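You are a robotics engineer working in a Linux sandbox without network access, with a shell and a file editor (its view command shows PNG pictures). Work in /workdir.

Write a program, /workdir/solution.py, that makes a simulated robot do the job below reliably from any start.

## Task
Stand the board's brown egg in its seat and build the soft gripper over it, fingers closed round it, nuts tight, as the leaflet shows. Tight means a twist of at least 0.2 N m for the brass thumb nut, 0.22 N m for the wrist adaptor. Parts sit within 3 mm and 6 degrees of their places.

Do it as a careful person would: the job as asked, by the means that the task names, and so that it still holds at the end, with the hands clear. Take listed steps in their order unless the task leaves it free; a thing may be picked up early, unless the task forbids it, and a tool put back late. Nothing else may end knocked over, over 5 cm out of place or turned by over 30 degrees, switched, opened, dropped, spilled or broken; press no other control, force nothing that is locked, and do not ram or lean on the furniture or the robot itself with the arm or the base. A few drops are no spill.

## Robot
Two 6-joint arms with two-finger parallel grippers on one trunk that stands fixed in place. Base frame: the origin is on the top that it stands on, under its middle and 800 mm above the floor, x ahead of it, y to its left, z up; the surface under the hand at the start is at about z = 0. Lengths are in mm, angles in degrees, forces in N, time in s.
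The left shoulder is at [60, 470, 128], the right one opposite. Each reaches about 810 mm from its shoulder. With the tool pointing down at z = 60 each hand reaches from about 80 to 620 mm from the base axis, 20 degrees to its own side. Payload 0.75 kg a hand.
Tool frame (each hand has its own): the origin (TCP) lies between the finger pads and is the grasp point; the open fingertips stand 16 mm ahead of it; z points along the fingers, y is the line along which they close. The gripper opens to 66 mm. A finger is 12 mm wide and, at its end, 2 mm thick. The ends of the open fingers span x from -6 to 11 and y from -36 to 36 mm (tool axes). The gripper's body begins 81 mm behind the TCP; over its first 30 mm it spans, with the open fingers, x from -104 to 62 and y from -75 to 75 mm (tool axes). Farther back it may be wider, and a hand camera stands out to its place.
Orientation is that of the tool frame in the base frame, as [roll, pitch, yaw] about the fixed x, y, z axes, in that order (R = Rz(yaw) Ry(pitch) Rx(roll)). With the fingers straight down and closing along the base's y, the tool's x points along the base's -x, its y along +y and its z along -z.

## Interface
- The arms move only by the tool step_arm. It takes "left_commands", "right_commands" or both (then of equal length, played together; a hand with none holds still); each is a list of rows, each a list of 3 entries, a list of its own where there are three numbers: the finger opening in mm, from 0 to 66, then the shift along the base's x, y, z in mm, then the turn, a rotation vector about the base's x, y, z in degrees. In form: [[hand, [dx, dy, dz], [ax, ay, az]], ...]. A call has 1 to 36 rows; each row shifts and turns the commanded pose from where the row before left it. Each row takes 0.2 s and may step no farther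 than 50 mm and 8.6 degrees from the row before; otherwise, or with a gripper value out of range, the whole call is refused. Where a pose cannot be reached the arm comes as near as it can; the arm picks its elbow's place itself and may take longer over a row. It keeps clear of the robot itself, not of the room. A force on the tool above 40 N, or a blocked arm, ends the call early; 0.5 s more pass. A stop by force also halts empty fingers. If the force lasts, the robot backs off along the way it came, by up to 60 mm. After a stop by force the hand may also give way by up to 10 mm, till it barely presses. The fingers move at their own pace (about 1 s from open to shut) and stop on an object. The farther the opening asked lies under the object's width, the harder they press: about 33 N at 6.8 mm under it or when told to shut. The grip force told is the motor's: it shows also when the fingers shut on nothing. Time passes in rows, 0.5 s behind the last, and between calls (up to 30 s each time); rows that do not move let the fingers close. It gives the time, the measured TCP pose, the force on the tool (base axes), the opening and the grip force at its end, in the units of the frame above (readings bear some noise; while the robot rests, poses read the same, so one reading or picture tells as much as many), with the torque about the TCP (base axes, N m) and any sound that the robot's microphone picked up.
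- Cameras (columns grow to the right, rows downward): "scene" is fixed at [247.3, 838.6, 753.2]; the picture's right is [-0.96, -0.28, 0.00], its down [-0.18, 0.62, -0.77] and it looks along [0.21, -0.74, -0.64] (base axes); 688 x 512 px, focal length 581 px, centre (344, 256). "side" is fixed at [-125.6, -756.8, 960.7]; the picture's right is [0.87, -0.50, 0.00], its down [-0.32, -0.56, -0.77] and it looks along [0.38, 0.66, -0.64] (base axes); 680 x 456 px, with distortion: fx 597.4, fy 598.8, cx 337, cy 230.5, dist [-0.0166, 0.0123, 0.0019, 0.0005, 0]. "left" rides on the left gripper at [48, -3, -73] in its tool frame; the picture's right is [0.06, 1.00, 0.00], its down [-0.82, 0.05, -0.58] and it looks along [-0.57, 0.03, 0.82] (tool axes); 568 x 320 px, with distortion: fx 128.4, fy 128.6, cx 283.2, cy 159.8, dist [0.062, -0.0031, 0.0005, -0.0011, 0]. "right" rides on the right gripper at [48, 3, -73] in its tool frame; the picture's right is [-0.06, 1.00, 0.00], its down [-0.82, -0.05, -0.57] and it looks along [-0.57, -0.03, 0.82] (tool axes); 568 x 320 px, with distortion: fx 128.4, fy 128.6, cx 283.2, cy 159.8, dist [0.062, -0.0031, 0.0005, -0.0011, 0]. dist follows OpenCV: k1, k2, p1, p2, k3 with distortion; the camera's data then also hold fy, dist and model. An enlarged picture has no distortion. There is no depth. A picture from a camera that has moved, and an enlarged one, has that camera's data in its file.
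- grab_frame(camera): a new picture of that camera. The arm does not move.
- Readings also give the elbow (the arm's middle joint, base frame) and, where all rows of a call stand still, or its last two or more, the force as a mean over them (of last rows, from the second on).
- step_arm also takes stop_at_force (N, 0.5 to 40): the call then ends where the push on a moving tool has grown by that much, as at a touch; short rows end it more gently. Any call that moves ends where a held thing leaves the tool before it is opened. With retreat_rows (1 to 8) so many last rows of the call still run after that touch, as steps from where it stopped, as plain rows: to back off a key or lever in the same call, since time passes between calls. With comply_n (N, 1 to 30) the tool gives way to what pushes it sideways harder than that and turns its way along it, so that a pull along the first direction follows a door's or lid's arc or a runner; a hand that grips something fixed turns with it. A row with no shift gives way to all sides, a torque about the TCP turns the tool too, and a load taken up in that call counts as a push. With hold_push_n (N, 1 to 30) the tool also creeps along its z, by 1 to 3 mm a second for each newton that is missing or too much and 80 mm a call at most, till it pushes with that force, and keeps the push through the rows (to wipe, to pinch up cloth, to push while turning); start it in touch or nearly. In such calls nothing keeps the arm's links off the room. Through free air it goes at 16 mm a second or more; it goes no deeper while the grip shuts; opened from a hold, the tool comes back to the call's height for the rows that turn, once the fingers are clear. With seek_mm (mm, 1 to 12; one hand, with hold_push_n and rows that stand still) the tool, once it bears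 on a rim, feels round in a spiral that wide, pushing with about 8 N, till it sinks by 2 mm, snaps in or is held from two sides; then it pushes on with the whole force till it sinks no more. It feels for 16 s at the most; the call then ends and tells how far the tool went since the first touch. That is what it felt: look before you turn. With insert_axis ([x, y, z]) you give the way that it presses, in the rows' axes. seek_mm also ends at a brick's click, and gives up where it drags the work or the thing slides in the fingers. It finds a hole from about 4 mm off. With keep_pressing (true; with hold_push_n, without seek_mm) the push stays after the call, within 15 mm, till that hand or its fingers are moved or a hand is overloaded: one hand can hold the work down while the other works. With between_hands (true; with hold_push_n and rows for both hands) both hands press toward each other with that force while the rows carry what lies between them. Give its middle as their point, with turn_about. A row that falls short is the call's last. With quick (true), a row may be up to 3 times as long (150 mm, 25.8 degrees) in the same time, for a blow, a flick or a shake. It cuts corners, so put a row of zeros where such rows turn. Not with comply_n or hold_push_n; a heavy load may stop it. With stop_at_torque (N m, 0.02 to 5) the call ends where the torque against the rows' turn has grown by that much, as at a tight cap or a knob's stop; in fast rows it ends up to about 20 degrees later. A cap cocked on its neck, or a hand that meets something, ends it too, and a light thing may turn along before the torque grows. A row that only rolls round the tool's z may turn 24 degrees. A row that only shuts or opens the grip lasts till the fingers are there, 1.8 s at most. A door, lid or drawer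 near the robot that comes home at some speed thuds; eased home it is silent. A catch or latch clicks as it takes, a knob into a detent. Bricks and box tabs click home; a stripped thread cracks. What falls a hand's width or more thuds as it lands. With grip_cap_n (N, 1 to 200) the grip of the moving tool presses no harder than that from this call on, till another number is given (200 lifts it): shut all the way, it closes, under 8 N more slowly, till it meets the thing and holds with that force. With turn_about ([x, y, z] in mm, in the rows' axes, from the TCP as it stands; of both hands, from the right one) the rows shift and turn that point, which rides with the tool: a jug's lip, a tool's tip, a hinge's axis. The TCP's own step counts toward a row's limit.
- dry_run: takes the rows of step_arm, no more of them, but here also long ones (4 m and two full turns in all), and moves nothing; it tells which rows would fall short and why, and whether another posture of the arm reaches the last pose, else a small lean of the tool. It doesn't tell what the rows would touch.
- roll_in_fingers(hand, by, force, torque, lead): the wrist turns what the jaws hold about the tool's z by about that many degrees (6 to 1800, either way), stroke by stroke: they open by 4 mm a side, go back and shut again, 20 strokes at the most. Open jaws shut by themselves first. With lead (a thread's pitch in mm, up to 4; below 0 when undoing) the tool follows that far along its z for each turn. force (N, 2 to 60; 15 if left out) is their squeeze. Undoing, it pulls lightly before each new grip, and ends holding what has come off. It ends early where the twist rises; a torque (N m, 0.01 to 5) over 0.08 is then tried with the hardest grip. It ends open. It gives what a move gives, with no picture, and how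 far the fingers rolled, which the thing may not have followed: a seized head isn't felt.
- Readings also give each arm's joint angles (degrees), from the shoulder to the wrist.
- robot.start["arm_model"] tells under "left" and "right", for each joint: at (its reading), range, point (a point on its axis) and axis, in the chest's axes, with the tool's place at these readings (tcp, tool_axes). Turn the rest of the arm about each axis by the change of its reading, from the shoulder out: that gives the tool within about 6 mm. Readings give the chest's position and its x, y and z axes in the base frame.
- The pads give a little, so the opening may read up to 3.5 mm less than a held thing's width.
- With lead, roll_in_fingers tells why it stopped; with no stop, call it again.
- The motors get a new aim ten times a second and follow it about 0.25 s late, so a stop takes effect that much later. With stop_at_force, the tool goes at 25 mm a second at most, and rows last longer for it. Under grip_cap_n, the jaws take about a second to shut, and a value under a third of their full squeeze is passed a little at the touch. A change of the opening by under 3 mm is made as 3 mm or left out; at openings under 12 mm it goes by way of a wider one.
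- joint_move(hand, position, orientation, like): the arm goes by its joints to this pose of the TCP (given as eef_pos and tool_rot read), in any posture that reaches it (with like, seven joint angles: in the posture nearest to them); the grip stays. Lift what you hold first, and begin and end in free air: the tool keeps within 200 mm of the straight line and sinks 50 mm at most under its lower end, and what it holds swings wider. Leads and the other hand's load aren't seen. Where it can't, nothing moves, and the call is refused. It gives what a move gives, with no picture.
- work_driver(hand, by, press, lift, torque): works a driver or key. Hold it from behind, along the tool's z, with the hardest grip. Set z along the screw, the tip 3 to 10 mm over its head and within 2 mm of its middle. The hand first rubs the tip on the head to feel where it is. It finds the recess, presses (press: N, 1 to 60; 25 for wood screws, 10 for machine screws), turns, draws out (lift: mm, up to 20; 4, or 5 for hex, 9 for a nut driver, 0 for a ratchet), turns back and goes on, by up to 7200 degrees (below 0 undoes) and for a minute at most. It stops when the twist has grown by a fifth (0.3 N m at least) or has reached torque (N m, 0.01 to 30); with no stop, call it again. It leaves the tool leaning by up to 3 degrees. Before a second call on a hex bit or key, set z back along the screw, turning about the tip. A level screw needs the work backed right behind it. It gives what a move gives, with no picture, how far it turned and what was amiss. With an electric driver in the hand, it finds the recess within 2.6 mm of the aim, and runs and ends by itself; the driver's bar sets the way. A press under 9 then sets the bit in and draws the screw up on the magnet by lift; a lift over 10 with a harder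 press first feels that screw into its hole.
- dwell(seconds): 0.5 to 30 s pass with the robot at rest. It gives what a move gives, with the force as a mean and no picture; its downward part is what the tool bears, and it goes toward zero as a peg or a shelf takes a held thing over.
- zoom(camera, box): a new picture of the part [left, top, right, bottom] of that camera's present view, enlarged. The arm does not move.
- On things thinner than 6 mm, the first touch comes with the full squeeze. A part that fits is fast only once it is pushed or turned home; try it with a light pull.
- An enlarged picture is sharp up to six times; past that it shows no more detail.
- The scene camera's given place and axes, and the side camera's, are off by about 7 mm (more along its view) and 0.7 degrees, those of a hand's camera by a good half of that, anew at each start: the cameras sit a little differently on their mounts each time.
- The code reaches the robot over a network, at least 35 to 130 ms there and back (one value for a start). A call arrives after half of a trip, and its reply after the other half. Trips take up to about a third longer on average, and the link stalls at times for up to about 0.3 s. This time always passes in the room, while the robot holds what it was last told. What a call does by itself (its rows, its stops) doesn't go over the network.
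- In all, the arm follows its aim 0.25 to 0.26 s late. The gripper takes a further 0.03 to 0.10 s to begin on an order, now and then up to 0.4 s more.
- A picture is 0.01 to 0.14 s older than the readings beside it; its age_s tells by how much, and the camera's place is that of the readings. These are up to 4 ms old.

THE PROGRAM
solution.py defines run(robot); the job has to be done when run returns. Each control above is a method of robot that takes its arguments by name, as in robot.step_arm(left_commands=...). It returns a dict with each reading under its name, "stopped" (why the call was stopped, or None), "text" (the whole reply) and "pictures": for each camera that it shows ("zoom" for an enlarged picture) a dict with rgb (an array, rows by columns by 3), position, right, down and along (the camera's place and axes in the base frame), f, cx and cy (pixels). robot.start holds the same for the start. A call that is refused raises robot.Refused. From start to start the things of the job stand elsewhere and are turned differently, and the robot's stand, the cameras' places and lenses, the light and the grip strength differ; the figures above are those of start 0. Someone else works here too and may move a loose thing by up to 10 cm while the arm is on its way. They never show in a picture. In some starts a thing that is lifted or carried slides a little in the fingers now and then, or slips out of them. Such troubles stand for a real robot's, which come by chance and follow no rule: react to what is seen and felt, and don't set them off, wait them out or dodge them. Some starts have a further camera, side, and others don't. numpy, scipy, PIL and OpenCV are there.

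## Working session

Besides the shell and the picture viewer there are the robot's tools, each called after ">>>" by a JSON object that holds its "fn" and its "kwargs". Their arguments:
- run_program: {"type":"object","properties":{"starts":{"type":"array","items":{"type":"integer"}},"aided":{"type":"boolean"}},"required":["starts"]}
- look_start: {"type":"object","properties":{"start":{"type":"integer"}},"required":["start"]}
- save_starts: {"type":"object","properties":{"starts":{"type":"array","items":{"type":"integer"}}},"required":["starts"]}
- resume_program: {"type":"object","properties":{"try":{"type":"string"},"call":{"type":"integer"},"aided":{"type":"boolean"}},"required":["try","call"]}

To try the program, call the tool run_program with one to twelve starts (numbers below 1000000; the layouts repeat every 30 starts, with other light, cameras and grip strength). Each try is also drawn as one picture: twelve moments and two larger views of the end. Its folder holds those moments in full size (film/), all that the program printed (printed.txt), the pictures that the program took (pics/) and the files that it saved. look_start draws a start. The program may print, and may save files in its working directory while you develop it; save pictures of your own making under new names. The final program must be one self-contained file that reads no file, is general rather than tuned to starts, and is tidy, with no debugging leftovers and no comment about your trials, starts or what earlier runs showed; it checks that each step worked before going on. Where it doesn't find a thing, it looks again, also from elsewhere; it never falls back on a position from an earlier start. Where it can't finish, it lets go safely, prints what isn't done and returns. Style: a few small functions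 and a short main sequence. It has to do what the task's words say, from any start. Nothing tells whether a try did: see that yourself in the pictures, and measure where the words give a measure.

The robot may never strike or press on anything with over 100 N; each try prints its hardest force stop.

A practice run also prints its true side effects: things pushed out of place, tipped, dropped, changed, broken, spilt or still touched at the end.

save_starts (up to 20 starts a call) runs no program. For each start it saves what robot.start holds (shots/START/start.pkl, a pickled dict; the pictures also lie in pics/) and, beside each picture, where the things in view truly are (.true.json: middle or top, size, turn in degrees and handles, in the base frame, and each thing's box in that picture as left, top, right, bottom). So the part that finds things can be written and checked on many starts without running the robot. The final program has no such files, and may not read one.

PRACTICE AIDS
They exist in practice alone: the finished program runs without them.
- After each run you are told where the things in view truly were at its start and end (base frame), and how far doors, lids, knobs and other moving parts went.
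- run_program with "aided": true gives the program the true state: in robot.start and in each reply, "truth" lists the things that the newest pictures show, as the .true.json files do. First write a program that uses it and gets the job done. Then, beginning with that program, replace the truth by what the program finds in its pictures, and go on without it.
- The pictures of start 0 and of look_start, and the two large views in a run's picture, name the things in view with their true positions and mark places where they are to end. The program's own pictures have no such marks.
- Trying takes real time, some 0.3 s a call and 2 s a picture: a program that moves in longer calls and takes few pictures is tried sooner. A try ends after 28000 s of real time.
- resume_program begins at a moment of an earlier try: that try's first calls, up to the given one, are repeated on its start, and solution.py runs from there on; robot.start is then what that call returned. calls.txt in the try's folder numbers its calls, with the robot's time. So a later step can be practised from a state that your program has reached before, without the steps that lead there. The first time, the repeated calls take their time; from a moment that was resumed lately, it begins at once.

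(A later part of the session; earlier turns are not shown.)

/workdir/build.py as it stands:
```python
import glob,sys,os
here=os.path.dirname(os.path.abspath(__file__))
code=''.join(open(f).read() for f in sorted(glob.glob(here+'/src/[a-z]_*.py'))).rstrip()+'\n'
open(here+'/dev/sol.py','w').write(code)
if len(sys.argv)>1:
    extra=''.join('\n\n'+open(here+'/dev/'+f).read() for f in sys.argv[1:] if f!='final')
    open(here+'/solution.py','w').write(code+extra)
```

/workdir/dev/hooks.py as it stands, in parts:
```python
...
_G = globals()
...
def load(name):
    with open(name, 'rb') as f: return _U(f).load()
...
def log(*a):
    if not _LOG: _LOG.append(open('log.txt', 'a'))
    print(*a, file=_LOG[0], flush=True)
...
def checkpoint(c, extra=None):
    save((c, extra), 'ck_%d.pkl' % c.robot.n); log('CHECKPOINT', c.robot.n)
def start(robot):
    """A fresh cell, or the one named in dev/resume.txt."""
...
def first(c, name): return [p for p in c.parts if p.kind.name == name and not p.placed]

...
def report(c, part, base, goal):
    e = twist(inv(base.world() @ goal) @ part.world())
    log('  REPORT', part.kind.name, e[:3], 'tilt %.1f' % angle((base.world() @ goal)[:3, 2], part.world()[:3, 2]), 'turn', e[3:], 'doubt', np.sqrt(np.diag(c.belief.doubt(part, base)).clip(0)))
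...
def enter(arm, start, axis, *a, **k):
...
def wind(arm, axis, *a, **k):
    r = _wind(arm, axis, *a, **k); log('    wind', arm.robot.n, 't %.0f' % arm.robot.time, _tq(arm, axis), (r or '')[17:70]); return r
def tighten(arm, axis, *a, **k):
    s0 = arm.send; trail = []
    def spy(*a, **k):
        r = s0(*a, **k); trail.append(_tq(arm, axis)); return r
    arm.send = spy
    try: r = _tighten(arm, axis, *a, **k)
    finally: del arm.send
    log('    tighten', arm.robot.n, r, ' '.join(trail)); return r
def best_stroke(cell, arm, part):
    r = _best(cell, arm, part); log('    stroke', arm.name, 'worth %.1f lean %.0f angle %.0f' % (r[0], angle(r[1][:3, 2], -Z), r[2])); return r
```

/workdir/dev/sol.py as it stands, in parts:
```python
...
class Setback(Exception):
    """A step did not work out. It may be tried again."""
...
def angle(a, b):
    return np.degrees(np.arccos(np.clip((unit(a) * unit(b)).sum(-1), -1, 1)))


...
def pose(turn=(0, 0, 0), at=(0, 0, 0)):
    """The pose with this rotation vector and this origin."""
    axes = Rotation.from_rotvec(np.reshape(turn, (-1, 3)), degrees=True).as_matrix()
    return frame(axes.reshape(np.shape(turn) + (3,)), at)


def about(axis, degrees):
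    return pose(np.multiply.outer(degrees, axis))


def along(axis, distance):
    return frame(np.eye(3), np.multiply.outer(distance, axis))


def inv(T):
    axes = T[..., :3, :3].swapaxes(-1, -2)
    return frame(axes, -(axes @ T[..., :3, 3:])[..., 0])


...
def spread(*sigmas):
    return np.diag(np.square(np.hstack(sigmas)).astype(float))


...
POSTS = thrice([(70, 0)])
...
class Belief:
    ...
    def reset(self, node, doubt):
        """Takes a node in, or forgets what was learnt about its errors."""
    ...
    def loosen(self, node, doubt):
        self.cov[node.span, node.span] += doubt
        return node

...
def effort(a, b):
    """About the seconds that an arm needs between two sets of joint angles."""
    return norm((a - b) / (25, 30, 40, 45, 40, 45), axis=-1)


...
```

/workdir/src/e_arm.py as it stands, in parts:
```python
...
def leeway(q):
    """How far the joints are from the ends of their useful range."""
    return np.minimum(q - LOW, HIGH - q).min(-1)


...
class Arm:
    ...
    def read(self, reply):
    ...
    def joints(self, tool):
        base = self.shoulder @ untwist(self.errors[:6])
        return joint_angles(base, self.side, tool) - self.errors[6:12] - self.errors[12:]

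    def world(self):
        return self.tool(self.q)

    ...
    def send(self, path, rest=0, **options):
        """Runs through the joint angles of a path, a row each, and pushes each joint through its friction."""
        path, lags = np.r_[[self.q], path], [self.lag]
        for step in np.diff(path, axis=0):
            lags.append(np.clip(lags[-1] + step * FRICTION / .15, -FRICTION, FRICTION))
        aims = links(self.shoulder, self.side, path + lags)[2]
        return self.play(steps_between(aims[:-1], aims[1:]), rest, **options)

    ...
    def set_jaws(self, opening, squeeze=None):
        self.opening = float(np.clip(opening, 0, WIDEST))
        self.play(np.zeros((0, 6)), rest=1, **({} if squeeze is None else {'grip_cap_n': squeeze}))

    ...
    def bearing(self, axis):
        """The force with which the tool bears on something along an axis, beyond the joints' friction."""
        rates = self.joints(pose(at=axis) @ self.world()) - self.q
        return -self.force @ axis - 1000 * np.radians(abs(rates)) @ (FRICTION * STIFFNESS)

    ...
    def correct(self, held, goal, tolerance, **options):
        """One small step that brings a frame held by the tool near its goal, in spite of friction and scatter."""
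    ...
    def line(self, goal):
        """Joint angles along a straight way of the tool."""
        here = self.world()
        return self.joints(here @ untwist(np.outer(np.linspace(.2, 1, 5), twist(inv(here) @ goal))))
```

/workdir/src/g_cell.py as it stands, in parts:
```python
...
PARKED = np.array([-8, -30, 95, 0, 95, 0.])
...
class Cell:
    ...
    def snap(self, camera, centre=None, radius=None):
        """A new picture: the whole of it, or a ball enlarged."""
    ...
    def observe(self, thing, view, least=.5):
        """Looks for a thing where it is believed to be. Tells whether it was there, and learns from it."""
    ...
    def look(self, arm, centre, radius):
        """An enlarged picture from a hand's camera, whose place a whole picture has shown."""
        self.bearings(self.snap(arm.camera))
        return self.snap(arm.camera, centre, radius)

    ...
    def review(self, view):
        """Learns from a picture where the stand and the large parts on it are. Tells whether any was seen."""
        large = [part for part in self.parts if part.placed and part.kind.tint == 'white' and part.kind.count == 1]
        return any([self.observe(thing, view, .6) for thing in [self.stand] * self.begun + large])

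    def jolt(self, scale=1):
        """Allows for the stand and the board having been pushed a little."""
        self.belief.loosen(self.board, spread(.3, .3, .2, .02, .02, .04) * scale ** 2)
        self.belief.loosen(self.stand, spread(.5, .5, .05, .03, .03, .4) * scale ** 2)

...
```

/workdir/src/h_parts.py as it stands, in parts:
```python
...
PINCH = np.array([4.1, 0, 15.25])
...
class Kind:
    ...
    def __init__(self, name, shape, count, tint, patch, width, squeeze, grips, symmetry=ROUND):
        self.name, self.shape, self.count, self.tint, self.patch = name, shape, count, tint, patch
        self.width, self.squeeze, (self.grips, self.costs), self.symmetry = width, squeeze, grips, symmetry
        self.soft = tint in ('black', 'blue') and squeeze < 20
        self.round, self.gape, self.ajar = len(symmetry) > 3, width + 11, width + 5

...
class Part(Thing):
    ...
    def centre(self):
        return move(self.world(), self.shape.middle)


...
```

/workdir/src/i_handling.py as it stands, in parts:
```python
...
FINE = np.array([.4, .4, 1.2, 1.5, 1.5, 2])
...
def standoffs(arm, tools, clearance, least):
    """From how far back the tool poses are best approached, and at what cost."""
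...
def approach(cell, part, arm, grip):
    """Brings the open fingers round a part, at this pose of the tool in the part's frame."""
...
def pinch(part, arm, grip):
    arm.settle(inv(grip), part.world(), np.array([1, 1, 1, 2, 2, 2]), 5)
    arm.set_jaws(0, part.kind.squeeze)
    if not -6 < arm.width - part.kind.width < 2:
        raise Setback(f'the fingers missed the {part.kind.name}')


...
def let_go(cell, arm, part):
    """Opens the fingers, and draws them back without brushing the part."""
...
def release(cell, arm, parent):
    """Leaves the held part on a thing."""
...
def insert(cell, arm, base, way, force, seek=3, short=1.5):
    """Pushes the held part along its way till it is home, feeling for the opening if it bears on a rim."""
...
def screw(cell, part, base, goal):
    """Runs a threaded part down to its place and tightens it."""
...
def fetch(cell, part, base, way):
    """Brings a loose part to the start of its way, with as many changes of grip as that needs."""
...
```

```bash
cd /workdir; cat src/i_handling.py src/j_job.py; cat dev/hooks.py dev/r_exp.py
```

```text
# ---------------------------------------------------------------------------------------------- handling

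FINE = np.array([.4, .4, 1.2, 1.5, 1.5, 2])
BACKS = np.array([0, 8, 20, 35, 50, 75, 100, 130])


def backed(tools, distance):
    """Tool poses drawn back between the fingers' own line and straight up."""
    y, z = tools[..., :3, 1], tools[..., :3, 2]
    return frame(np.eye(3), np.multiply.outer(distance, unit(Z - y * y[..., 2:] - z))) @ tools


def standoffs(arm, tools, clearance, least):
    """From how far back the tool poses are best approached, and at what cost."""
    backs, costs, tight = np.zeros(len(tools)), np.full(len(tools), np.inf), np.zeros(len(tools))
    left = np.arange(len(tools))
    for back in BACKS:
        q = arm.joints(backed(tools[left], back))
        left, q = left[leeway(q) > 1], q[leeway(q) > 1]
        room = clearance(q)
        tight[left] = np.maximum(tight[left], (2 + .1 * back) / (abs(room) + .5) + 8 / (leeway(q) + 2))
        free = (room > 15) & (back >= least)
        backs[left[free]], costs[left[free]] = back, tight[left[free]] + back / 100
        left = left[~free & (room > .3 + .03 * back)]
    return backs, costs


def reach(cell, arm, part, T, grips, opening, slack=0):
    """Standoffs and costs of these grips on the part if it lay at T, for each of its like turns."""
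    tools = combine(T @ part.kind.symmetry, grips)
    found, usable = np.full((2, len(tools)), np.inf), tools[:, 2, 2] < .3
    clearance = cell.clearance(arm, opening, [part], [(part.shape, T)], laden=False)
    found[:, usable] = standoffs(arm, tools[usable], lambda q: clearance(q) + slack, 50)
    return found.reshape(2, -1, len(grips))


def way_costs(cell, arm, part, way, grips, slack=0):
    """The same costs for a part that is led along a way of poses and let go at the last."""
    costs = reach(cell, arm, part, way[-1], grips, part.kind.ajar if len(way) > 1 else part.kind.gape, slack)[1]
    clearance = cell.clearance(arm, part.kind.width, [part], laden=False)
    for T in way[:-1]:
        tools = combine(T @ part.kind.symmetry, grips)[np.isfinite(costs).ravel()]
        costs[np.isfinite(costs)] += .5 * standoffs(arm, tools, lambda q: clearance(q) + slack, 0)[1]
    return costs


def resting_places(cell, part):
    """Poses in which a part could be put down on free stretches of the board."""
    spots = move(cell.board.world(), grid(rect(-95, 130, -270, 280), 15, 9))
    others = np.vstack([move(t.world(), t.shape.points) for t in cell.things() if t is not part])
    room = norm(spots[:, None, :2] - others[others[:, 2] > BOARD_TOP + 3, :2], axis=2).min(1) - part.shape.radius
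    room[cell.hidden(spots, spots.mean(0) + 9000 * Z, [part])] = -1
    turns = about(Z, np.arange(0, 120, 20))
    if part.kind.round:
        turns = np.r_[pose()[None], about(Z, np.arange(0, 360, 45)) @ about(Y, 90)]
    turns = turns @ pose(at=-part.shape.middle)
    turns = along(Z, BOARD_TOP - move(turns, part.shape.points)[..., 2].min(1)) @ turns
    worth, places = np.minimum(room, 60) - .03 * norm(spots - part.centre(), axis=1) - 99 * (room < 8), []
    for _ in range(5):
        best = spots[worth.argmax()]
        places += list(pose(at=best * (1, 1, 0)) @ turns) * int(worth.max() > -30)
        worth[norm(spots - best, axis=1) < 110] = -99
    return places


def plan(cell, part, way):
    """The arm and grip to take a part with, and where to put it down first if one grip won't do."""
    grips, ways = part.kind.grips, [[part.world()], way]
    fees = part.kind.costs + 2 * (1 + grips[:, 2, 2]) + 3
    for detour in (False, True):
        ways += [[T] for T in resting_places(cell, part)] if detour else []
        costs = np.array([[way_costs(cell, arm, part, way, grips) for arm in cell.arms] for way in ways])
        ends = costs.min(2)
        hops = (ends[:, None] + ends + fees).reshape(len(ways), len(ways), -1)
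        total, after = dijkstra(hops.min(2), indices=1, return_predecessors=True)
        if total[0] < (np.inf if detour else 16):
            side, k = divmod(hops[0, after[0]].argmin(), len(grips))
            grip = part.kind.symmetry[costs[0, side, :, k].argmin()] @ grips[k]
            return cell.arms[side], grip, None if after[0] == 1 else ways[after[0]][0]
    raise Setback(f'no hand gets at the {part.kind.name}')


def approach(cell, part, arm, grip):
    """Brings the open fingers round a part, at this pose of the tool in the part's frame."""
    back = reach(cell, arm, part, part.world(), grip[None], part.kind.gape)[0, 0, 0] or 50
    arm.opening = part.kind.gape
    cell.go(arm, arm.joints(backed(part.world() @ grip, back)))
    stops = [back] + [stop for stop in (45, 18) if stop < back - 15] + [0]
    for stop, after in zip(stops, stops[1:]):
        if not cell.observe(part, cell.look(arm, part.centre(), part.shape.radius + 14)):
            raise Setback(f'the {part.kind.name} is not where it was')
        arm.glide(inv(grip), *backed(part.world() @ grip, [stop, after]) @ inv(grip))
    return back


def pinch(part, arm, grip):
    arm.settle(inv(grip), part.world(), np.array([1, 1, 1, 2, 2, 2]), 5)
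    arm.set_jaws(0, part.kind.squeeze)
    if not -6 < arm.width - part.kind.width < 2:
        raise Setback(f'the fingers missed the {part.kind.name}')


def pick(cell, part, arm, grip):
    """Takes hold of a part. Tells how far to draw back with it."""
    kind, back = part.kind, approach(cell, part, arm, grip)
    pinch(part, arm, grip)
    if kind.soft:
        part.shape = Squashed(kind.shape, grip[:3, 1], min(1, (arm.width + .6) / kind.width))
    cell.belief.adopt(part, arm)
    part.local[1, 3] -= move(part.local, (grip @ np.r_[PINCH, 1])[:3])[1]
    arm.load = cell.belief.reset(part, shaken(part, 1))
    return back


def shaken(part, scale):
    """The doubt about a held part that may have slid or turned between the fingers."""
    doubt = loose(inv(part.local) @ pose(at=PINCH), scale * np.array([1.2, .2, 1.2]), scale * np.array([2, 4, 2]))
    keep = np.diag([1, 1, 1, 1, 1, not part.kind.round])
    return keep @ doubt @ keep


def withdraw(arm, distance):
    arm.glide(pose(), arm.world(), backed(arm.world(), distance), 20)


def check_load(cell, arm, view=None):
    """Sees how the held part lies in the fingers."""
    part = arm.load
    view = view or cell.snap(arm.camera, part.centre(), part.shape.radius + 10)
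    for scale in (.2, 2, 5):
        cell.belief.loosen(part, shaken(part, scale))
        if cell.observe(part, view):
            return
    raise Setback(f'the {part.kind.name} has slipped')


def bring(cell, arm, base, way):
    """Carries the held part to the start of a way of poses in the frame of a thing. Gives the way as taken."""
    part, grip = arm.load, inv(arm.load.local)
    costs = way_costs(cell, arm, part, base.world() @ way, grip[None], slack=3)
    if np.isinf(costs.min()):
        raise Setback(f'the {part.kind.name} lies wrongly in the fingers')
    way = way @ part.kind.symmetry[costs.argmin()]
    tool = base.world() @ way[0] @ grip
    back = standoffs(arm, tool[None], cell.clearance(arm), 20)[0][0] or 75
    cell.go(arm, arm.joints(backed(tool, back)))
    for stop, after in ((back, 15), (15, 0)):
        cell.bearings(cell.snap(arm.camera))
        watch(cell, arm, base, way[-1])
        arm.glide(part.local, *backed(base.world() @ way[0] @ inv(part.local), [stop, after]) @ part.local)
    return way


def watch(cell, arm, base, goal):
    """Looks at the held part and at the place that it is to go to."""
    part = arm.load
    ends = np.array([part.centre(), move(base.world() @ goal, part.shape.middle)])
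    view = cell.snap(arm.camera, ends.mean(0), norm(ends[0] - ends[1]) / 2 + part.shape.radius + 8)
    check_load(cell, arm, view)
    return cell.review(view) | (base is not cell.stand and cell.observe(base, view))


def let_go(cell, arm, part):
    """Opens the fingers, and draws them back without brushing the part."""
    tool = arm.world()
    roomy = cell.clearance(arm, part.kind.gape, [part])(arm.q) > 2
    arm.set_jaws(part.kind.gape if roomy else part.kind.ajar)
    arm.glide(pose(), tool, backed(tool, 6), 3.5)
    back = standoffs(arm, tool[None], cell.clearance(arm, without=[part]), 50)[0][0] or 60
    arm.glide(pose(), *backed(tool, [6, back]), 15)


def release(cell, arm, parent):
    """Leaves the held part on a thing."""
    part, arm.load = arm.load, None
    part.shape = part.kind.shape
    cell.belief.adopt(part, parent)
    cell.belief.loosen(part, part.kind.doubt(1.5, 3))
    cell.jolt()
    let_go(cell, arm, part)


def lower(arm, goal, force=4):
    """Lowers the held part to a pose, or till it bears on something."""
    held = arm.load.local
    arm.glide(held, arm.world() @ held, pose(at=2 * Z) @ goal, 6)
    arm.settle(held, goal, np.array([1, 1, .7, 2, 2, 2]), 3)


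def align(cell, arm, base, way, rounds=3):
    """Looks and corrects till the held part stands exactly at the start of its way."""
    for k in range(rounds):
        if not watch(cell, arm, base, way[-1]):
            cell.bearings(cell.snap(arm.camera))
        if k and abs(arm.error(arm.load.local, base.world() @ way[0]) / FINE).max() < 1.3:
            return
        arm.settle(arm.load.local, base.world() @ way[0], FINE)


def enter(arm, start, axis, depth=5.5):
    """Feeds the held part forward from a pose, keeping it on its line. Tells whether it got that deep."""
    for _ in range(14):
        offset = (arm.load.world() - start)[:3, 3]
        sunk = offset @ axis
        if sunk > depth:
            return True
        stride = .3 if norm(offset - sunk * axis) > .6 and 1 < sunk < depth - 1.5 else 1.8
        stride = np.clip((3 - arm.bearing(axis)) / 2.5, -1, stride)
        arm.correct(arm.load.local, pose(at=(sunk + stride) * axis) @ start, FINE)
    return False


def insert(cell, arm, base, way, force, seek=3, short=1.5):
    """Pushes the held part along its way till it is home, feeling for the opening if it bears on a rim."""
    part = arm.load
    for _ in range(3):
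        align(cell, arm, base, way)
        start, goal = base.world() @ way[[0, -1]]
        axis = unit(goal[:3, 3] - start[:3, 3])
        if not enter(arm, start, axis) and seek:
            arm.feel(axis, force, seek)
        arm.press(axis, force)
        if (goal - part.world())[:3, 3] @ axis < short:
            return
        arm.glide(part.local, part.world(), start, 5)
    raise Setback(f'the {part.kind.name} does not go home')


def best_stroke(cell, arm, part):
    """The worth of the best clockwise stroke of a hand on a threaded part, its first grip and its angle."""
    clearance, options = cell.clearance(arm, part.kind.gape, [part]), []
    for lean in (0, -10, 10, -17, 17, -24, 24, -32, 32, -40, 40):
        grip = pose((0, 180 - lean, 0), (part.shape.points[:, 2].max() * .46) * Z) @ pose(at=(not lean) * 2 * X - PINCH)
        grips = about(Z, -np.arange(0, 720, 7.5)) @ grip
        q = arm.joints(part.world() @ grips)
        good = (leeway(q) > 3) & (clearance(q) > 3) & (abs(q - np.roll(q, 1, 0)).max(1) < 25)
        run = 0
        for k in range(len(q)):
            run = min(run + 1, 41) * good[k]
            options.append(((run - 1) / (1 + (lean / 17) ** 2), grips[min(k, k + 1 - run)], 7.5 * (run - 1)))
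    return max(options, key=lambda option: option[0])


def wind(arm, axis, degrees, step, **options):
    """Turns the hand clockwise about the z axis of a frame, pressing lightly."""
    angles = np.linspace(0, degrees, round(degrees / step) + 1)[1:]
    path = arm.joints(axis @ about(Z, -angles) @ inv(axis) @ arm.world())
    return arm.steer(path, hold_push_n=1.5, insert_axis=(-Z).tolist(), **options)


def tighten(arm, axis, torque):
    """Turns on in small steps till the twist is high enough. Tells whether it got so."""
    for _ in range(10):
        path = arm.joints(axis @ about(Z, [-2]) @ inv(axis) @ arm.world())
        arm.send(path)
        if -arm.torque @ arm.reading[:3, 2] > torque:
            return True
    return False


def screw(cell, part, base, goal):
    """Runs a threaded part down to its place and tightens it."""
    (_, grip, stroke), arm = max([(best_stroke(cell, arm, part), arm) for arm in cell.arms], key=lambda o: o[0][0])
    approach(cell, part, arm, grip)
    for _ in range(int(4500 / stroke)):
        pinch(part, arm, grip)
        axis, turned = base.world() @ goal, 0
        while turned < stroke:
            stopped = wind(arm, axis, min(45, stroke - turned), 7.5, stop_at_torque=.12)
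            turned += 45
            if stopped and tighten(arm, axis, .33):
                return let_go(cell, arm, part)
        arm.set_jaws(part.kind.gape)
        part.local = part.local @ along(Z, -1.1 * stroke / 360)
        cell.belief.loosen(part, spread(.1, .1, .4, .2, .2, 0))
        cell.jolt(.6)
        back = twist(inv(part.world() @ grip) @ arm.world())
        arm.send(arm.joints(part.world() @ about(Z, -np.arange(stroke - 7.5, -1, -7.5)) @ grip))
        view = cell.snap(arm.camera, part.centre(), 50)
        cell.review(view)
        if not cell.observe(part, view):
            raise Setback(f'the {part.kind.name} has come off')
    raise Setback(f'the {part.kind.name} does not get tight')


def fetch(cell, part, base, way):
    """Brings a loose part to the start of its way, with as many changes of grip as that needs."""
    for _ in range(4):
        confirm(cell, part)
        arm, grip, rest = plan(cell, part, base.world() @ way)
        withdraw(arm, pick(cell, part, arm, grip))
        check_load(cell, arm)
        if rest is None:
            return arm, bring(cell, arm, base, way)
        rest = inv(cell.board.world()) @ along(Z, [15, 0]) @ rest
        lower(arm, cell.board.world() @ bring(cell, arm, cell.board, rest)[-1])
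        release(cell, arm, cell.board)
    raise Setback(f'the {part.kind.name} does not come into a useful grip')


# ----------------------------------------------------------------------------------------------- the job

def look_round(cell, centre, reach):
    """Surveys the ground round a point, and adds the parts found there."""
    search(cell, cell.survey(spots_near(cell, centre, reach, 30) + 8 * Z), spots_near(cell, centre, reach, 4))


def begin(robot):
    cell = Cell(robot)
    cell.find_station()
    for slot in RACK_SLOTS:
        Part(cell, KINDS['finger'], cell.board.world() @ pose(at=(*slot, 122)))
    for arm in cell.arms:
        cell.go(arm, PARKED)
    look_round(cell, cell.board.world()[:3, 3], 400)
    return cell


# ---- development aids
import pickle, os, time as _time
def overlay(view, items, scale=1, colour=(0,255,0)):
    im = cv2.resize(view.rgb, None, fx=scale, fy=scale, interpolation=cv2.INTER_CUBIC)
    for k,(shape, T, owner) in enumerate(items):
        uv = np.round((view.marks(shape, T, owner).pixels + .5) * scale - .5).astype(int)
        im[uv[:,1].clip(0,im.shape[0]-1), uv[:,0].clip(0,im.shape[1]-1)] = colour[k] if isinstance(colour,list) else colour
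    return im
class Fake:
    def __init__(s, start): s.start = start
import sys, io
_G = globals()
class _P(pickle.Pickler):
    def persistent_id(s, o):
        if isinstance(o, Shape):
            for k, v in _G.items():
                if v is o and k.isupper(): return k
        if type(o).__name__ == 'Kind':
            return 'KIND:' + o.name
        if o is _G.get('_ROBOT', _P): return 'ROBOT'
class _U(pickle.Unpickler):
    def persistent_load(s, k):
        if k.startswith('KIND:'): return KINDS[k[5:]]
        return _G.get('_ROBOT') if k == 'ROBOT' else _G[k]
    def find_class(s, m, n):
        if m == 'SOL': return _G[n]
        return super().find_class(m, n)
def _vget(s):
    d = dict(s.__dict__); d['image'] = None; d['maps'] = {}; d['rgb'] = cv2.imencode('.png', s.rgb)[1]; return d
def _vset(s, d):
    s.__dict__.update(d); s.rgb = cv2.imdecode(s.rgb, 1); s.image = cv2.GaussianBlur(np.sqrt(s.rgb.astype(np.float32) + 4) * 16, (0, 0), .8)
View.__getstate__, View.__setstate__ = _vget, _vset
import types
_M = sys.modules['SOL'] = types.ModuleType('SOL')
for _k, _v in list(_G.items()):
    if isinstance(_v, type) and _v.__module__ in (View.__module__, 'SOL') and not _k.startswith('_'):
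        setattr(_M, _k, _v)
for _v in list(vars(_M).values()):
    if isinstance(_v, type): _v.__module__ = 'SOL'
def save(obj, name):
    with open(name, 'wb') as f: _P(f).dump(obj)
def load(name):
    with open(name, 'rb') as f: return _U(f).load()
np.set_printoptions(suppress=True, linewidth=190, precision=1)
_LOG = []
def log(*a):
    if not _LOG: _LOG.append(open('log.txt', 'a'))
    print(*a, file=_LOG[0], flush=True)
class Spy:
    """Counts calls and keeps the last reply."""
    def __init__(s, robot, n=0): s.r, s.n, s.start, s.Refused, s.last, s.time = robot, n, robot.start, robot.Refused, None, 0
    def __getattr__(s, k):
        def call(**kw):
            r = getattr(s.r, k)(**kw); s.n += 1; s.last = r; s.time = r.get('time', s.time)
            return r
        return call
_send = Arm.send
def _spied_send(s, path, *a, **k):
    q0 = s.q.copy(); r = _send(s, path, *a, **k); goal = np.reshape(path, (-1, 6))[-1]
    if r or abs(goal - s.q).max() > 4.5 or _G.get('VERBOSE', 0) > 2:
        log('   send', s.robot.n, s.name, len(np.reshape(path, (-1, 6))), 'rows from', q0, 'to', goal, 'miss', s.q - goal, 'F', s.force, r, s.robot.last['text'][:400].replace('\n', ' | ') if abs(goal - s.q).max() > 5 else '')
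    return r
Arm.send = _spied_send
def shot(view, things, tag=''):
    im = overlay(view, [(t.shape, t.world(), t) for t in things], colour=[(255,0,255)] * (len(things) - 1) + [(0,255,0)])
    n = _G['_ROBOT'].n
    os.makedirs('o', exist_ok=True); cv2.imwrite('o/%04d_%s.jpg' % (n, tag), im[..., ::-1])
_observe = Cell.observe
def _spied_observe(s, thing, view, least=.5):
    D = s.belief.doubt(thing, view.camera); d = np.sqrt(np.diag(D).clip(0))
    r = _observe(s, thing, view, least)
    if _G.get('_ROBOT') is not None:
        name = thing.kind.name if hasattr(thing, 'kind') else 'stand' if thing is s.stand else 'board' if thing is s.board else 'station' if thing is s.station else 'jaws'
        f = _G['_FIT']; minor = name in ('station', 'jaws')
        if _G.get('VERBOSE', 0) > minor or not r and not minor: log('   see', s.robot.n, view.camera.name, name, r, 'score %.2f seen %d sur %.0f' % (f.score, f.seen, surprise(f, D)), 'step', f.step, 'doubt', d)
        if not minor and (name not in ('stand', 'board') or not r) or _G.get('VERBOSE', 0) > 1 and name == 'station': shot(view, [t for t in s.things() if t is not thing and name != 'station' and _G.get('VERBOSE')] + [thing], name + ('' if r else '_NO'))
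    return r
Cell.observe = _spied_observe
_track = track
def track(*a, **k):
    _G['_FIT'] = _track(*a, **k); return _G['_FIT']
def _wrap(name, show=None):
    f = _G[name]
    def g(*a, **k):
        r = _G['_ROBOT']; n, t = r.n, _time.process_time()
        part = [x.kind.name for x in a if isinstance(x, Part)]
        try: out = f(*a, **k)
        except Setback as e:
            log(name, *part, 'calls %d-%d' % (n, r.n), 'SETBACK', e)
            if isinstance(a[0], Cell) and not os.path.exists('ck_%d.pkl' % r.n): save((a[0], None), 'ck_%d.pkl' % r.n)
            raise
        log(name, *part, 'calls %d-%d t %.0f cpu %.1f' % (n, r.n, r.time, _time.process_time() - t), show(out, *a) if show else '')
        return out
    _G[name] = g
def _where(c, p): return '%s tilt %.0f' % (move(inv(c.board.world()), p.centre()), angle(p.world()[:3, 2], Z))
def spy_on():
    _wrap('confirm', lambda o, c, p: _where(c, p))
    _wrap('plan', lambda o, c, p, w: '%s theta %.0f tilt %.0f rest %s' % (o[0].name, angle(o[1][:3, 2], -Z), angle((p.world() @ o[1])[:3, 2], -Z), None if o[2] is None else twist(inv(c.board.world()) @ o[2])))
    _wrap('pick', lambda o, c, p, a, g: 'back %d width %.1f off %s' % (o, a.width, twist(p.local @ g)))
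    _wrap('bring'); _wrap('release')
    _wrap('look_round', lambda o, c, *a: '; '.join(p.kind.name + ' ' + _where(c, p) for p in c.parts[3:] if not p.placed))
def checkpoint(c, extra=None):
    save((c, extra), 'ck_%d.pkl' % c.robot.n); log('CHECKPOINT', c.robot.n)
def start(robot):
    """A fresh cell, or the one named in dev/resume.txt."""
    path = open('/workdir/dev/resume.txt').read().split()
    robot = _G['_ROBOT'] = Spy(robot); spy_on()
    if 'pictures' in robot.start and robot.start.get('time', 1) == 0:
        c = begin(robot); checkpoint(c); return c, None
    robot.n = int(path[1]); c, extra = load('/workdir/runs/%s/ck_%s.pkl' % tuple(path))
    c.begun = True
    for a in c.arms: a.strain = getattr(a, 'strain', a.lag)
    for p in c.parts:
        if not isinstance(p.shape, Squashed): p.shape = p.kind.shape
    return c, extra
def state(arm, goal=None, tag=''):
    e = twist(inv(goal) @ arm.world() @ arm.load.local) if goal is not None else twist(arm.world())
    log('   ', tag, arm.robot.n, 'err', e, 'F', arm.force, 'T', arm.torque.round(2).tolist(), 'w %.1f' % arm.width, arm.robot.last.get('stopped'))
def first(c, name): return [p for p in c.parts if p.kind.name == name and not p.placed]

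_snap = Cell.snap
def _spied_snap(s, camera, centre=None, radius=None):
    v = _snap(s, camera, centre, radius)
    if _G.get('RECORD') is not None:
        RECORD.append(dict(n=s.robot.n, camera=camera.name, view=v, q=[a.q.copy() for a in s.arms], width=[a.width for a in s.arms], whole=centre is None))
    return v
Cell.snap = _spied_snap

_press = Arm.push
def _spied_press(s, axis, force, *a, **k):
    before, t = s.world(), s.robot.time
    r = _press(s, axis, force, *a, **k); seek = k; L = s.robot.last
    log('    press', s.robot.n, force, seek, 'went', (s.world() - before)[:3, 3], 'err', twist(inv(_G['GOAL']) @ s.load.world()) if s.load and 'GOAL' in _G else '', 'F', s.force, 'mean', L.get(s.name + '_mean force'), 'w %.1f t %.1f' % (s.width, s.robot.time - t), (r or '')[17:110])
    return r
Arm.push = _spied_press
_align = align
def align(cell, arm, base, way, *a, **k):
    n = cell.robot.n; _align(cell, arm, base, way, *a, **k); _G['GOAL'] = base.world() @ way[-1]
    log('    align %d-%d' % (n, cell.robot.n), arm.error(arm.load.local, base.world() @ way[0]), 'doubt', np.sqrt(np.diag(cell.belief.doubt(arm.load, base)).clip(0)))
def report(c, part, base, goal):
    e = twist(inv(base.world() @ goal) @ part.world())
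    log('  REPORT', part.kind.name, e[:3], 'tilt %.1f' % angle((base.world() @ goal)[:3, 2], part.world()[:3, 2]), 'turn', e[3:], 'doubt', np.sqrt(np.diag(c.belief.doubt(part, base)).clip(0)))
def view_from(c, folder, k):
    import json, glob
    f = glob.glob('/workdir/runs/%s/pics/%03d_*.png' % (folder, k))[0]
    p = json.load(open(f[:-3] + 'json')); p['rgb'] = cv2.imread(f)[..., ::-1].copy(); v = View(p)
    best = None
    for arm in c.arms:
        q = joint_angles(arm.shoulder, arm.side, v.told @ inv(arm.camera.mounts[0]))
        if arm.name in p.get('camera', p.get('of', 'left')): arm.q = q; return c.stamp(v, arm.camera)

_enter = enter
def enter(arm, start, axis, *a, **k):
    c0 = arm.correct; trail = []
    def spy(*a, **k):
        r = c0(*a, **k); e = twist(inv(start) @ arm.load.world()); trail.append('%.1f,%.1f,%.1f|%.0f' % (*e[:3], arm.bearing(axis))); return r
    arm.correct = spy
    try: r = _enter(arm, start, axis, *a, **k)
    finally: del arm.correct
    log('    enter', r, '  '.join(trail)); return r

_wind, _tighten, _best = wind, tighten, best_stroke
_TRAIL = []
def _tq(arm, S):
    e = (inv(S) @ arm.world() @ pose(at=PINCH))[:3, 3]
    return '[%.1f,%.1f,%.1f F%.0f,%.0f,%.0f T%.2f/%.2f w%.1f]' % (*e, *arm.force, -arm.torque @ arm.reading[:3, 2], arm.torque[2], arm.width)
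def wind(arm, axis, *a, **k):
    r = _wind(arm, axis, *a, **k); log('    wind', arm.robot.n, 't %.0f' % arm.robot.time, _tq(arm, axis), (r or '')[17:70]); return r
def tighten(arm, axis, *a, **k):
    s0 = arm.send; trail = []
    def spy(*a, **k):
        r = s0(*a, **k); trail.append(_tq(arm, axis)); return r
    arm.send = spy
    try: r = _tighten(arm, axis, *a, **k)
    finally: del arm.send
    log('    tighten', arm.robot.n, r, ' '.join(trail)); return r
def best_stroke(cell, arm, part):
    r = _best(cell, arm, part); log('    stroke', arm.name, 'worth %.1f lean %.0f angle %.0f' % (r[0], angle(r[1][:3, 2], -Z), r[2])); return r
VERBOSE = 1
def run(robot):
    c, _ = start(robot)
    for post in POSTS:
        nut = first(c, 'nut')[0]
        goal = pose(at=(*post, 160))
        arm, way = fetch(c, nut, c.stand, goal @ along(Z, [17, 6.5]))
        insert(c, arm, c.stand, way, 2)
        release(c, arm, c.stand)
        checkpoint(c, c.parts.index(nut))
        screw(c, nut, c.stand, goal)
        c.observe(nut, c.look(arm, nut.centre(), 40)); report(c, nut, c.stand, goal)
        nut.placed = True
        checkpoint(c)
```

View /workdir/pics/leaf.png

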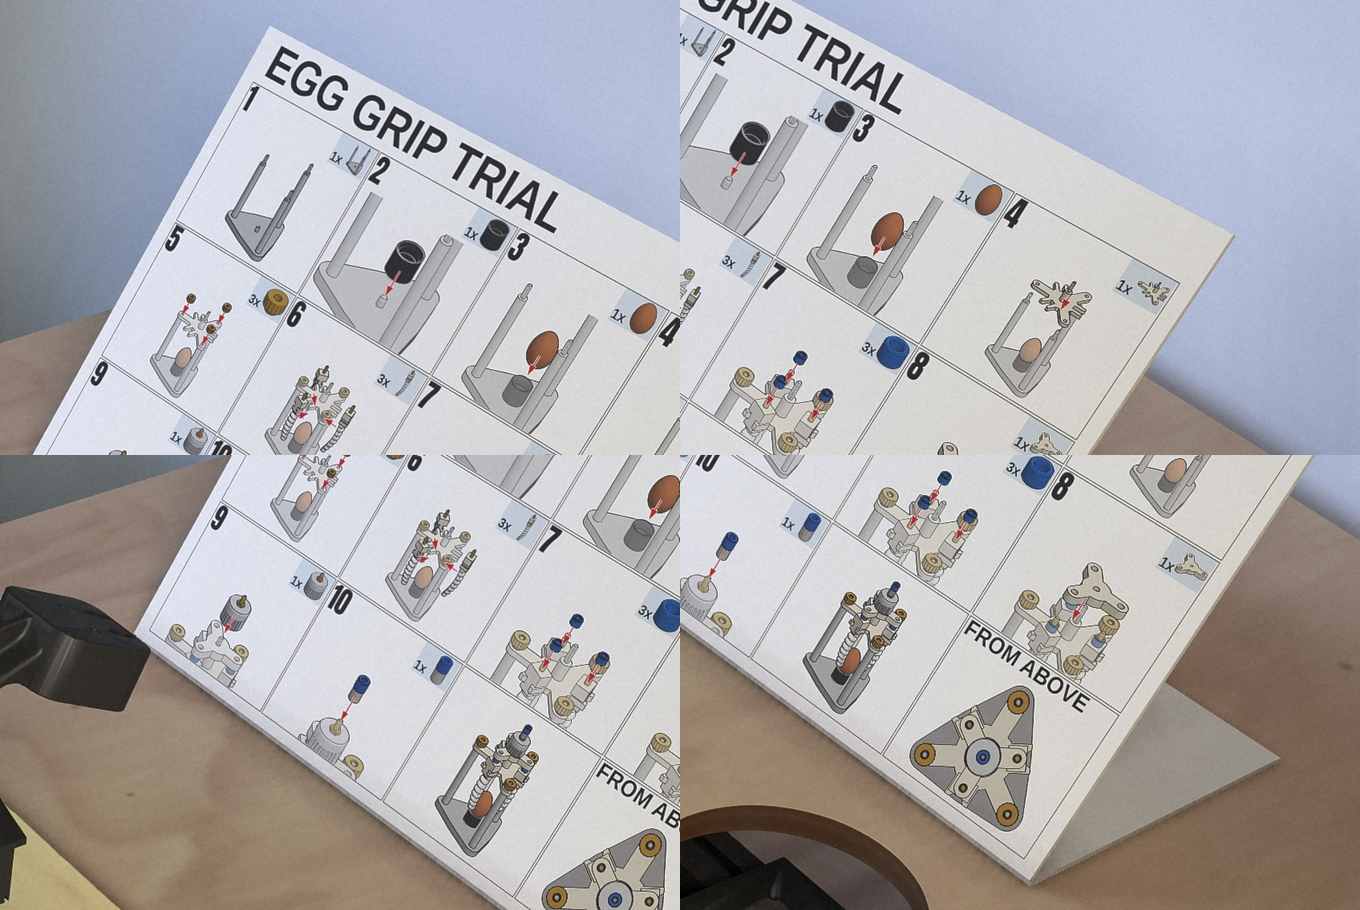

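View /workdir/start0/pics/000_scene.png

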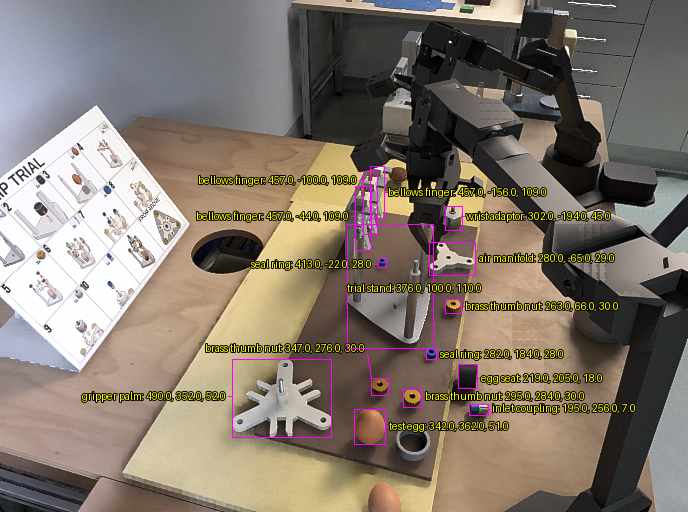

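```bash
cd /workdir; grep -v "seen 0" runs/035_start16/log.txt | cut -c1-420 | tail -40; grep -h "enter" runs/0*/log.txt | cut -c1-330 | tail -12; cat dev/resume.txt
```

```text
   see 209 left board True score 0.81 seen 223 sur 2 step [-0.1 -0.8  1.1 -0.1 -0.  -0.1] doubt [1.2 0.8 1.  0.2 0.2 0.1]
   see 210 left nut True score 0.83 seen 170 sur 0 step [ 0.2  0.2  0.8  0.7 -0.9 -0. ] doubt [1.6 1.5 1.5 2.5 2.5 0.1]
confirm nut calls 204-210 t 244 cpu 2.2 [-114.6  293.4    7.7] tilt 1
plan nut calls 210-210 t 244 cpu 0.2 left theta 20 tilt 19 rest None
   see 212 left board True score 0.85 seen 143 sur 6 step [ 1.   0.7 -0.3  0.2 -0.   0.1] doubt [1.1 0.8 1.1 0.1 0.2 0.2]
   see 212 left stand True score 0.81 seen 17 sur 2 step [-0.5 -0.2  0.5 -0.   0.  -0.1] doubt [0.5 0.2 0.4 0.1 0.1 0.1]
   see 213 left nut True score 0.81 seen 152 sur 2 step [ 0.1 -0.4  0.4  0.3 -0.2  0. ] doubt [0.8 0.6 1.1 0.8 0.8 0.1]
   see 217 left board True score 0.87 seen 184 sur 4 step [ 0.9 -0.2  1.  -0.  -0.1  0.1] doubt [1.  0.6 0.9 0.1 0.1 0.2]
   see 218 left nut True score 0.77 seen 192 sur 10 step [-0.4  0.6 -0.5  1.5  1.8 -0. ] doubt [0.3 0.3 0.5 0.8 0.8 0.1]
pick nut calls 210-221 t 258 cpu 0.8 back 50 width 24.4 off [-0.2  0.  -1.3  0.1 -0.3  0.1]
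   see 225 left nut True score 0.82 seen 172 sur 1 step [-0.6  0.5 -0.8  0.6  1.1  0. ] doubt [1.  1.  1.2 3.2 3.2 0. ]
   see 227 left board True score 0.77 seen 457 sur 1 step [-0.3 -0.9  0.2 -0.1  0.   0. ] doubt [1.  1.1 0.8 0.2 0.1 0.2]
   see 227 left stand True score 0.80 seen 29 sur 0 step [ 0. -0. -0. -0.  0. -0.] doubt [0.2 0.2 0.2 0.  0.1 0.1]
   see 227 left palm True score 0.77 seen 126 sur 3 step [-0.3  0.2 -0.3 -0.  -0.  -0. ] doubt [0.2 0.2 0.4 0.2 0.2 0.1]
   see 228 left nut True score 0.84 seen 169 sur 1 step [ 0.3 -0.2 -0.2 -0.6 -0.6 -0. ] doubt [0.3 0.3 1.  1.1 1.  0. ]
   see 228 left stand True score 0.86 seen 60 sur 1 step [ 0.1  0.1  0.   0.  -0.   0. ] doubt [0.2 0.2 0.2 0.  0.1 0.1]
   see 228 left palm True score 0.70 seen 99 sur 6 step [-0.3  0.2  0.1 -0.1  0.   0.1] doubt [0.2 0.2 0.2 0.1 0.1 0.1]
   see 230 left board True score 0.76 seen 471 sur 1 step [-0.   0.1  0.3  0.  -0.   0. ] doubt [0.5 0.6 0.4 0.1 0.1 0.1]
   see 230 left stand True score 0.82 seen 40 sur 0 step [ 0.  -0.1 -0.1 -0.  -0.   0. ] doubt [0.2 0.2 0.2 0.  0.1 0.1]
   see 230 left palm True score 0.74 seen 123 sur 0 step [-0.1 -0.   0.  -0.   0.  -0. ] doubt [0.2 0.2 0.3 0.1 0.1 0.1]
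   see 231 left nut True score 0.83 seen 161 sur 0 step [ 0.1 -0.  -0.1 -0.3 -0.2 -0. ] doubt [0.3 0.2 0.9 0.9 0.9 0. ]
   see 231 left stand True score 0.87 seen 90 sur 0 step [ 0.1  0.  -0.  -0.  -0.   0. ] doubt [0.2 0.2 0.2 0.  0.1 0.1]
   see 231 left palm True score 0.74 seen 104 sur 5 step [-0.2  0.2 -0.  -0.  -0.   0. ] doubt [0.1 0.1 0.2 0.1 0.1 0.1]
bring calls 225-233 t 270 cpu 1.0 
   see 234 left nut True score 0.83 seen 171 sur 0 step [ 0.1 -0.1 -0.2 -0.  -0.3 -0. ] doubt [0.2 0.2 0.8 0.9 0.9 0. ]
   see 234 left stand True score 0.84 seen 40 sur 0 step [ 0.3 -0.5  0.2 -0.1 -0.  -0. ] doubt [0.9 1.  0.7 0.2 0.1 0.2]
   see 234 left palm True score 0.67 seen 47 sur 1 step [-0.1  0.2  0.   0.  -0.   0.1] doubt [0.2 0.2 0.6 0.1 0.1 0.2]
   see 237 left nut True score 0.84 seen 171 sur 0 step [ 0.  -0.  -0.1  0.  -0.2 -0. ] doubt [0.2 0.2 0.8 0.9 0.9 0. ]
   see 237 left stand True score 0.81 seen 32 sur 0 step [-0.  -0.1  0.1 -0.  -0.  -0. ] doubt [0.3 0.4 0.5 0.1 0.1 0.1]
   see 237 left palm True score 0.74 seen 56 sur 1 step [ 0.2 -0.1 -0.  -0.  -0.   0. ] doubt [0.2 0.2 0.4 0.1 0.1 0.1]
    align 233-237 [ 0.4 -0.   0.1  0.  -0.6 -0.2] doubt [0.2 0.2 0.8 0.6 0.6 0.1]
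    enter False -0.1,0.2,0.2|-2  0.3,0.2,-0.6|-0  0.3,0.1,-0.7|-1  0.3,0.1,-0.7|-2  0.3,0.1,-0.7|-2  0.3,0.0,-0.7|-2  0.3,0.0,-0.7|-3  0.2,-0.1,-0.7|-2  0.3,0.2,-2.0|-0  0.2,0.1,-2.0|-1  -0.8,0.3,-1.7|-1  -1.1,0.0,-2.1|-2  1.6,0.1,-2.2|-1  1.6,0.1,-2.2|-5
    press 252 2 {'seek_mm': 3} went [ 1.   1.7 -9.8] err [-0.5 -0.7 -1.4  0.9  0.4  0.5] F [ 0.9 -2.2  1.8] mean [2.88, -4.15, 4.57] w 24.4 t 8.3 (left hand): it sank and bears again, or is held from two sides; the commanded pose is now th
    press 253 2 {} went [ 0.1  0.  -0.1] err [-0.6 -0.5 -1.4  1.3  0.5  0.2] F [ 0.5 -2.2  3. ] mean [1.49, -3.41, 5.41] w 24.4 t 1.8 
release calls 253-259 t 298 cpu 0.0 
CHECKPOINT 259
    stroke left worth 14.9 lean 10 angle 150
    stroke right worth 1.1 lean 32 angle 38
   send 260 left 35 rows from [  59.3   24.2   52.4  -15.4   90.1 -141.3] to [ 57.   45.9  12.1 -13.2 119.   69.8] miss [  1.6  -1.    3.   -3.1  -4.  -96.1] F [ 1.9 -3.6 -0.5] None time: 302.4 | left_eef_pos: [378.6, 46.4, 255.8] | left_tool_rot: [164.7, -0.9, 102.9] | left_wrist_force: [1.9, -3.6, -0.5] | left_wrist_torque: [0.02, -0.06, -0.02] | left_grip_width: 36.4 | left_grip_force: 0.0 | left_joint angles: [58
   send 261 left 16 rows from [ 58.6  44.9  15.  -16.3 115.  -26.3] to [ 57.   45.9  12.1 -13.2 119.   69.8] miss [  0.7   1.1  -0.8  -1.7   0.5 -30. ] F [-1.1  3.3 -0.2] None time: 305.4 | left_eef_pos: [376.1, 54.4, 251.3] | left_tool_rot: [172.1, 10.4, 169.1] | left_wrist_force: [-1.1, 3.3, -0.2] | left_wrist_torque: [-0.06, -0.04, -0.14] | left_grip_width: 36.4 | left_grip_force: 0.1 | left_joint angles: [57.7, 4
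    enter True -1.4,0.4,-4.6|2  0.7,-0.3,-4.7|1  0.7,-0.3,-4.7|-1  0.4,-0.4,-4.7|-1  0.6,-0.1,-5.4|-4  -0.2,0.0,-5.5|-3  -0.4,-0.2,-6.8|0
    enter False -0.1,0.2,0.2|-2  0.3,0.2,-0.6|-0  0.3,0.1,-0.7|-1  0.3,0.1,-0.7|-2  0.3,0.1,-0.7|-2  0.3,0.0,-0.7|-2  0.3,0.0,-0.7|-3  0.2,-0.1,-0.7|-2  0.3,0.2,-2.0|-0  0.2,0.1,-2.0|-1  -0.8,0.3,-1.7|-1  -1.1,0.0,-2.1|-2  1.6,0.1,-2.2|-1  1.6,0.1,-2.2|-5
029_start16 204
```

```bash
cd /workdir; python3 - <<'E'
import re
p='src/i_handling.py'; s=open(p).read()
a=s.index('def enter('); b=s.index('def insert(')
s=s[:a]+'''def enter(arm, start, axis, depth=5.5):
    """Feeds the held part forward from a pose, keeping it on its line. Tells whether it got that deep."""
    aim = 0
    for _ in range(12):
        sunk = (arm.load.world() - start)[:3, 3] @ axis
        if sunk > depth:
            return True
        aim = min(max(aim, sunk) + 1.5, sunk + np.clip((4 - arm.bearing(axis)) / 2, -1, 3.5))
        arm.correct(arm.load.local, pose(at=aim * axis) @ start, FINE)
    return False


'''+s[b:]
a=s.index('def best_stroke('); b=s.index('def wind(')
s=s[:a]+'''def best_stroke(cell, arm, part):
    """The best clockwise stroke of a hand round a threaded part: its worth, and the grips along it."""
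    clearance, options = cell.clearance(arm, part.kind.gape, [part]), []
    for lean in (0, -10, 10, -17, 17, -24, 24, -32, 32, -40, 40):
        grip = pose((0, 180 - lean, 0), part.kind.waist * Z) @ pose(at=(not lean) * 2 * X - PINCH)
        grips = about(Z, -np.arange(0, 720, STEP)) @ grip
        q = arm.joints(part.world() @ grips)
        good = (leeway(q) > 3) & (clearance(q) > 3) & (abs(q - np.roll(q, 1, 0)).max(1) < 25)
        run = 0
        for k in range(len(q)):
            run = min(run + 1, 41) * good[k]
            options.append(((run - 1) / (1 + (lean / 17) ** 2), grips[k + 1 - run:k + 1]))
    return max(options, key=lambda option: option[0])


'''+s[b:]
a=s.index('def screw('); b=s.index('def fetch(')
s=s[:a]+'''def screw(cell, part, base, goal):
    """Runs a threaded part down to its place and tightens it."""
    part.local = goal @ along(Z, (inv(goal) @ part.local)[2, 3])
    cell.belief.reset(part, spread(.3, .3, 1.5, 1, 1, 0))
    (_, grips), arm = max([(best_stroke(cell, arm, part), arm) for arm in cell.arms], key=lambda o: o[0][0])
    stroke = STEP * (len(grips) - 1)
    k = standoffs(arm, part.world() @ grips, cell.clearance(arm, part.kind.gape), 50)[1].argmin()
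    approach(cell, part, arm, grips[k])
    for _ in range(int(4500 / stroke)):
        arm.send(arm.joints(part.world() @ grips[k::-1]))
        view = cell.snap(arm.camera, part.centre(), 50)
        cell.review(view)
        if not cell.observe(part, view):
            raise Setback(f'the {part.kind.name} has come off')
        pinch(part, arm, grips[0])
        axis, turned = base.world() @ goal, 0
        while turned < stroke:
            stopped = wind(arm, axis, min(45, stroke - turned), STEP, stop_at_torque=.12)
            turned += 45
            if stopped and tighten(arm, axis, .33):
                return let_go(cell, arm, part)
        arm.set_jaws(part.kind.gape)
        part.local, k = part.local @ along(Z, -1.1 * stroke / 360), len(grips) - 1
        cell.belief.loosen(part, spread(.1, .1, .4, .2, .2, 0))
        cell.jolt(.6)
    raise Setback(f'the {part.kind.name} does not get tight')


'''+s[b:]
s=s.replace("BACKS = np.array","STEP = 7.5\nBACKS = np.array")
open(p,'w').write(s)
p='src/h_parts.py'; s=open(p).read()
s=s.replace("        self.soft = tint","        self.waist = .46 * shape.points[:, 2].max()\n        self.soft = tint")
open(p,'w').write(s)
p='dev/hooks.py'; s=open(p).read()
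s=s.replace("""log('    stroke', arm.name, 'worth %.1f lean %.0f angle %.0f' % (r[0], angle(r[1][:3, 2], -Z), r[2]))""","""log('    stroke', arm.name, 'worth %.1f lean %.0f angle %.0f' % (r[0], angle(r[1][0, :3, 2], -Z) if len(r[1]) else 0, STEP * (len(r[1]) - 1)))""")
s=s.replace("if _G.get('VERBOSE', 0) > minor or not r and not minor:","if (f.seen > 0 or hasattr(thing, 'kind') and not thing.placed) and (_G.get('VERBOSE', 0) > minor or not r and not minor):")
s=s.replace("if not minor and (name not in ('stand', 'board') or not r) or","if f.seen > 0 and not minor and (name not in ('stand', 'board') or not r) or")
open(p,'w').write(s)
E
cat > dev/r_exp.py <<'E'
VERBOSE = 1
def run(robot):
    c, k = start(robot)
    for i, post in enumerate(POSTS):
        goal = pose(at=(*post, 160))
        if i == 0: nut = c.parts[k]
        else:
            nut = first(c, 'nut')[0]
            arm, way = fetch(c, nut, c.stand, goal @ along(Z, [17, 6.5]))
            insert(c, arm, c.stand, way, 2)
            release(c, arm, c.stand)
            checkpoint(c, c.parts.index(nut))
        screw(c, nut, c.stand, goal)
        arm = max(c.arms, key=lambda a: effort(a.q, PARKED))
        c.observe(nut, c.look(arm, nut.centre(), 40)); report(c, nut, c.stand, goal)
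        nut.placed = True
        checkpoint(c)
E
echo "035_start16 259" > dev/resume.txt; python3 build.py hooks.py r_exp.py
```

```text
(no output)
```

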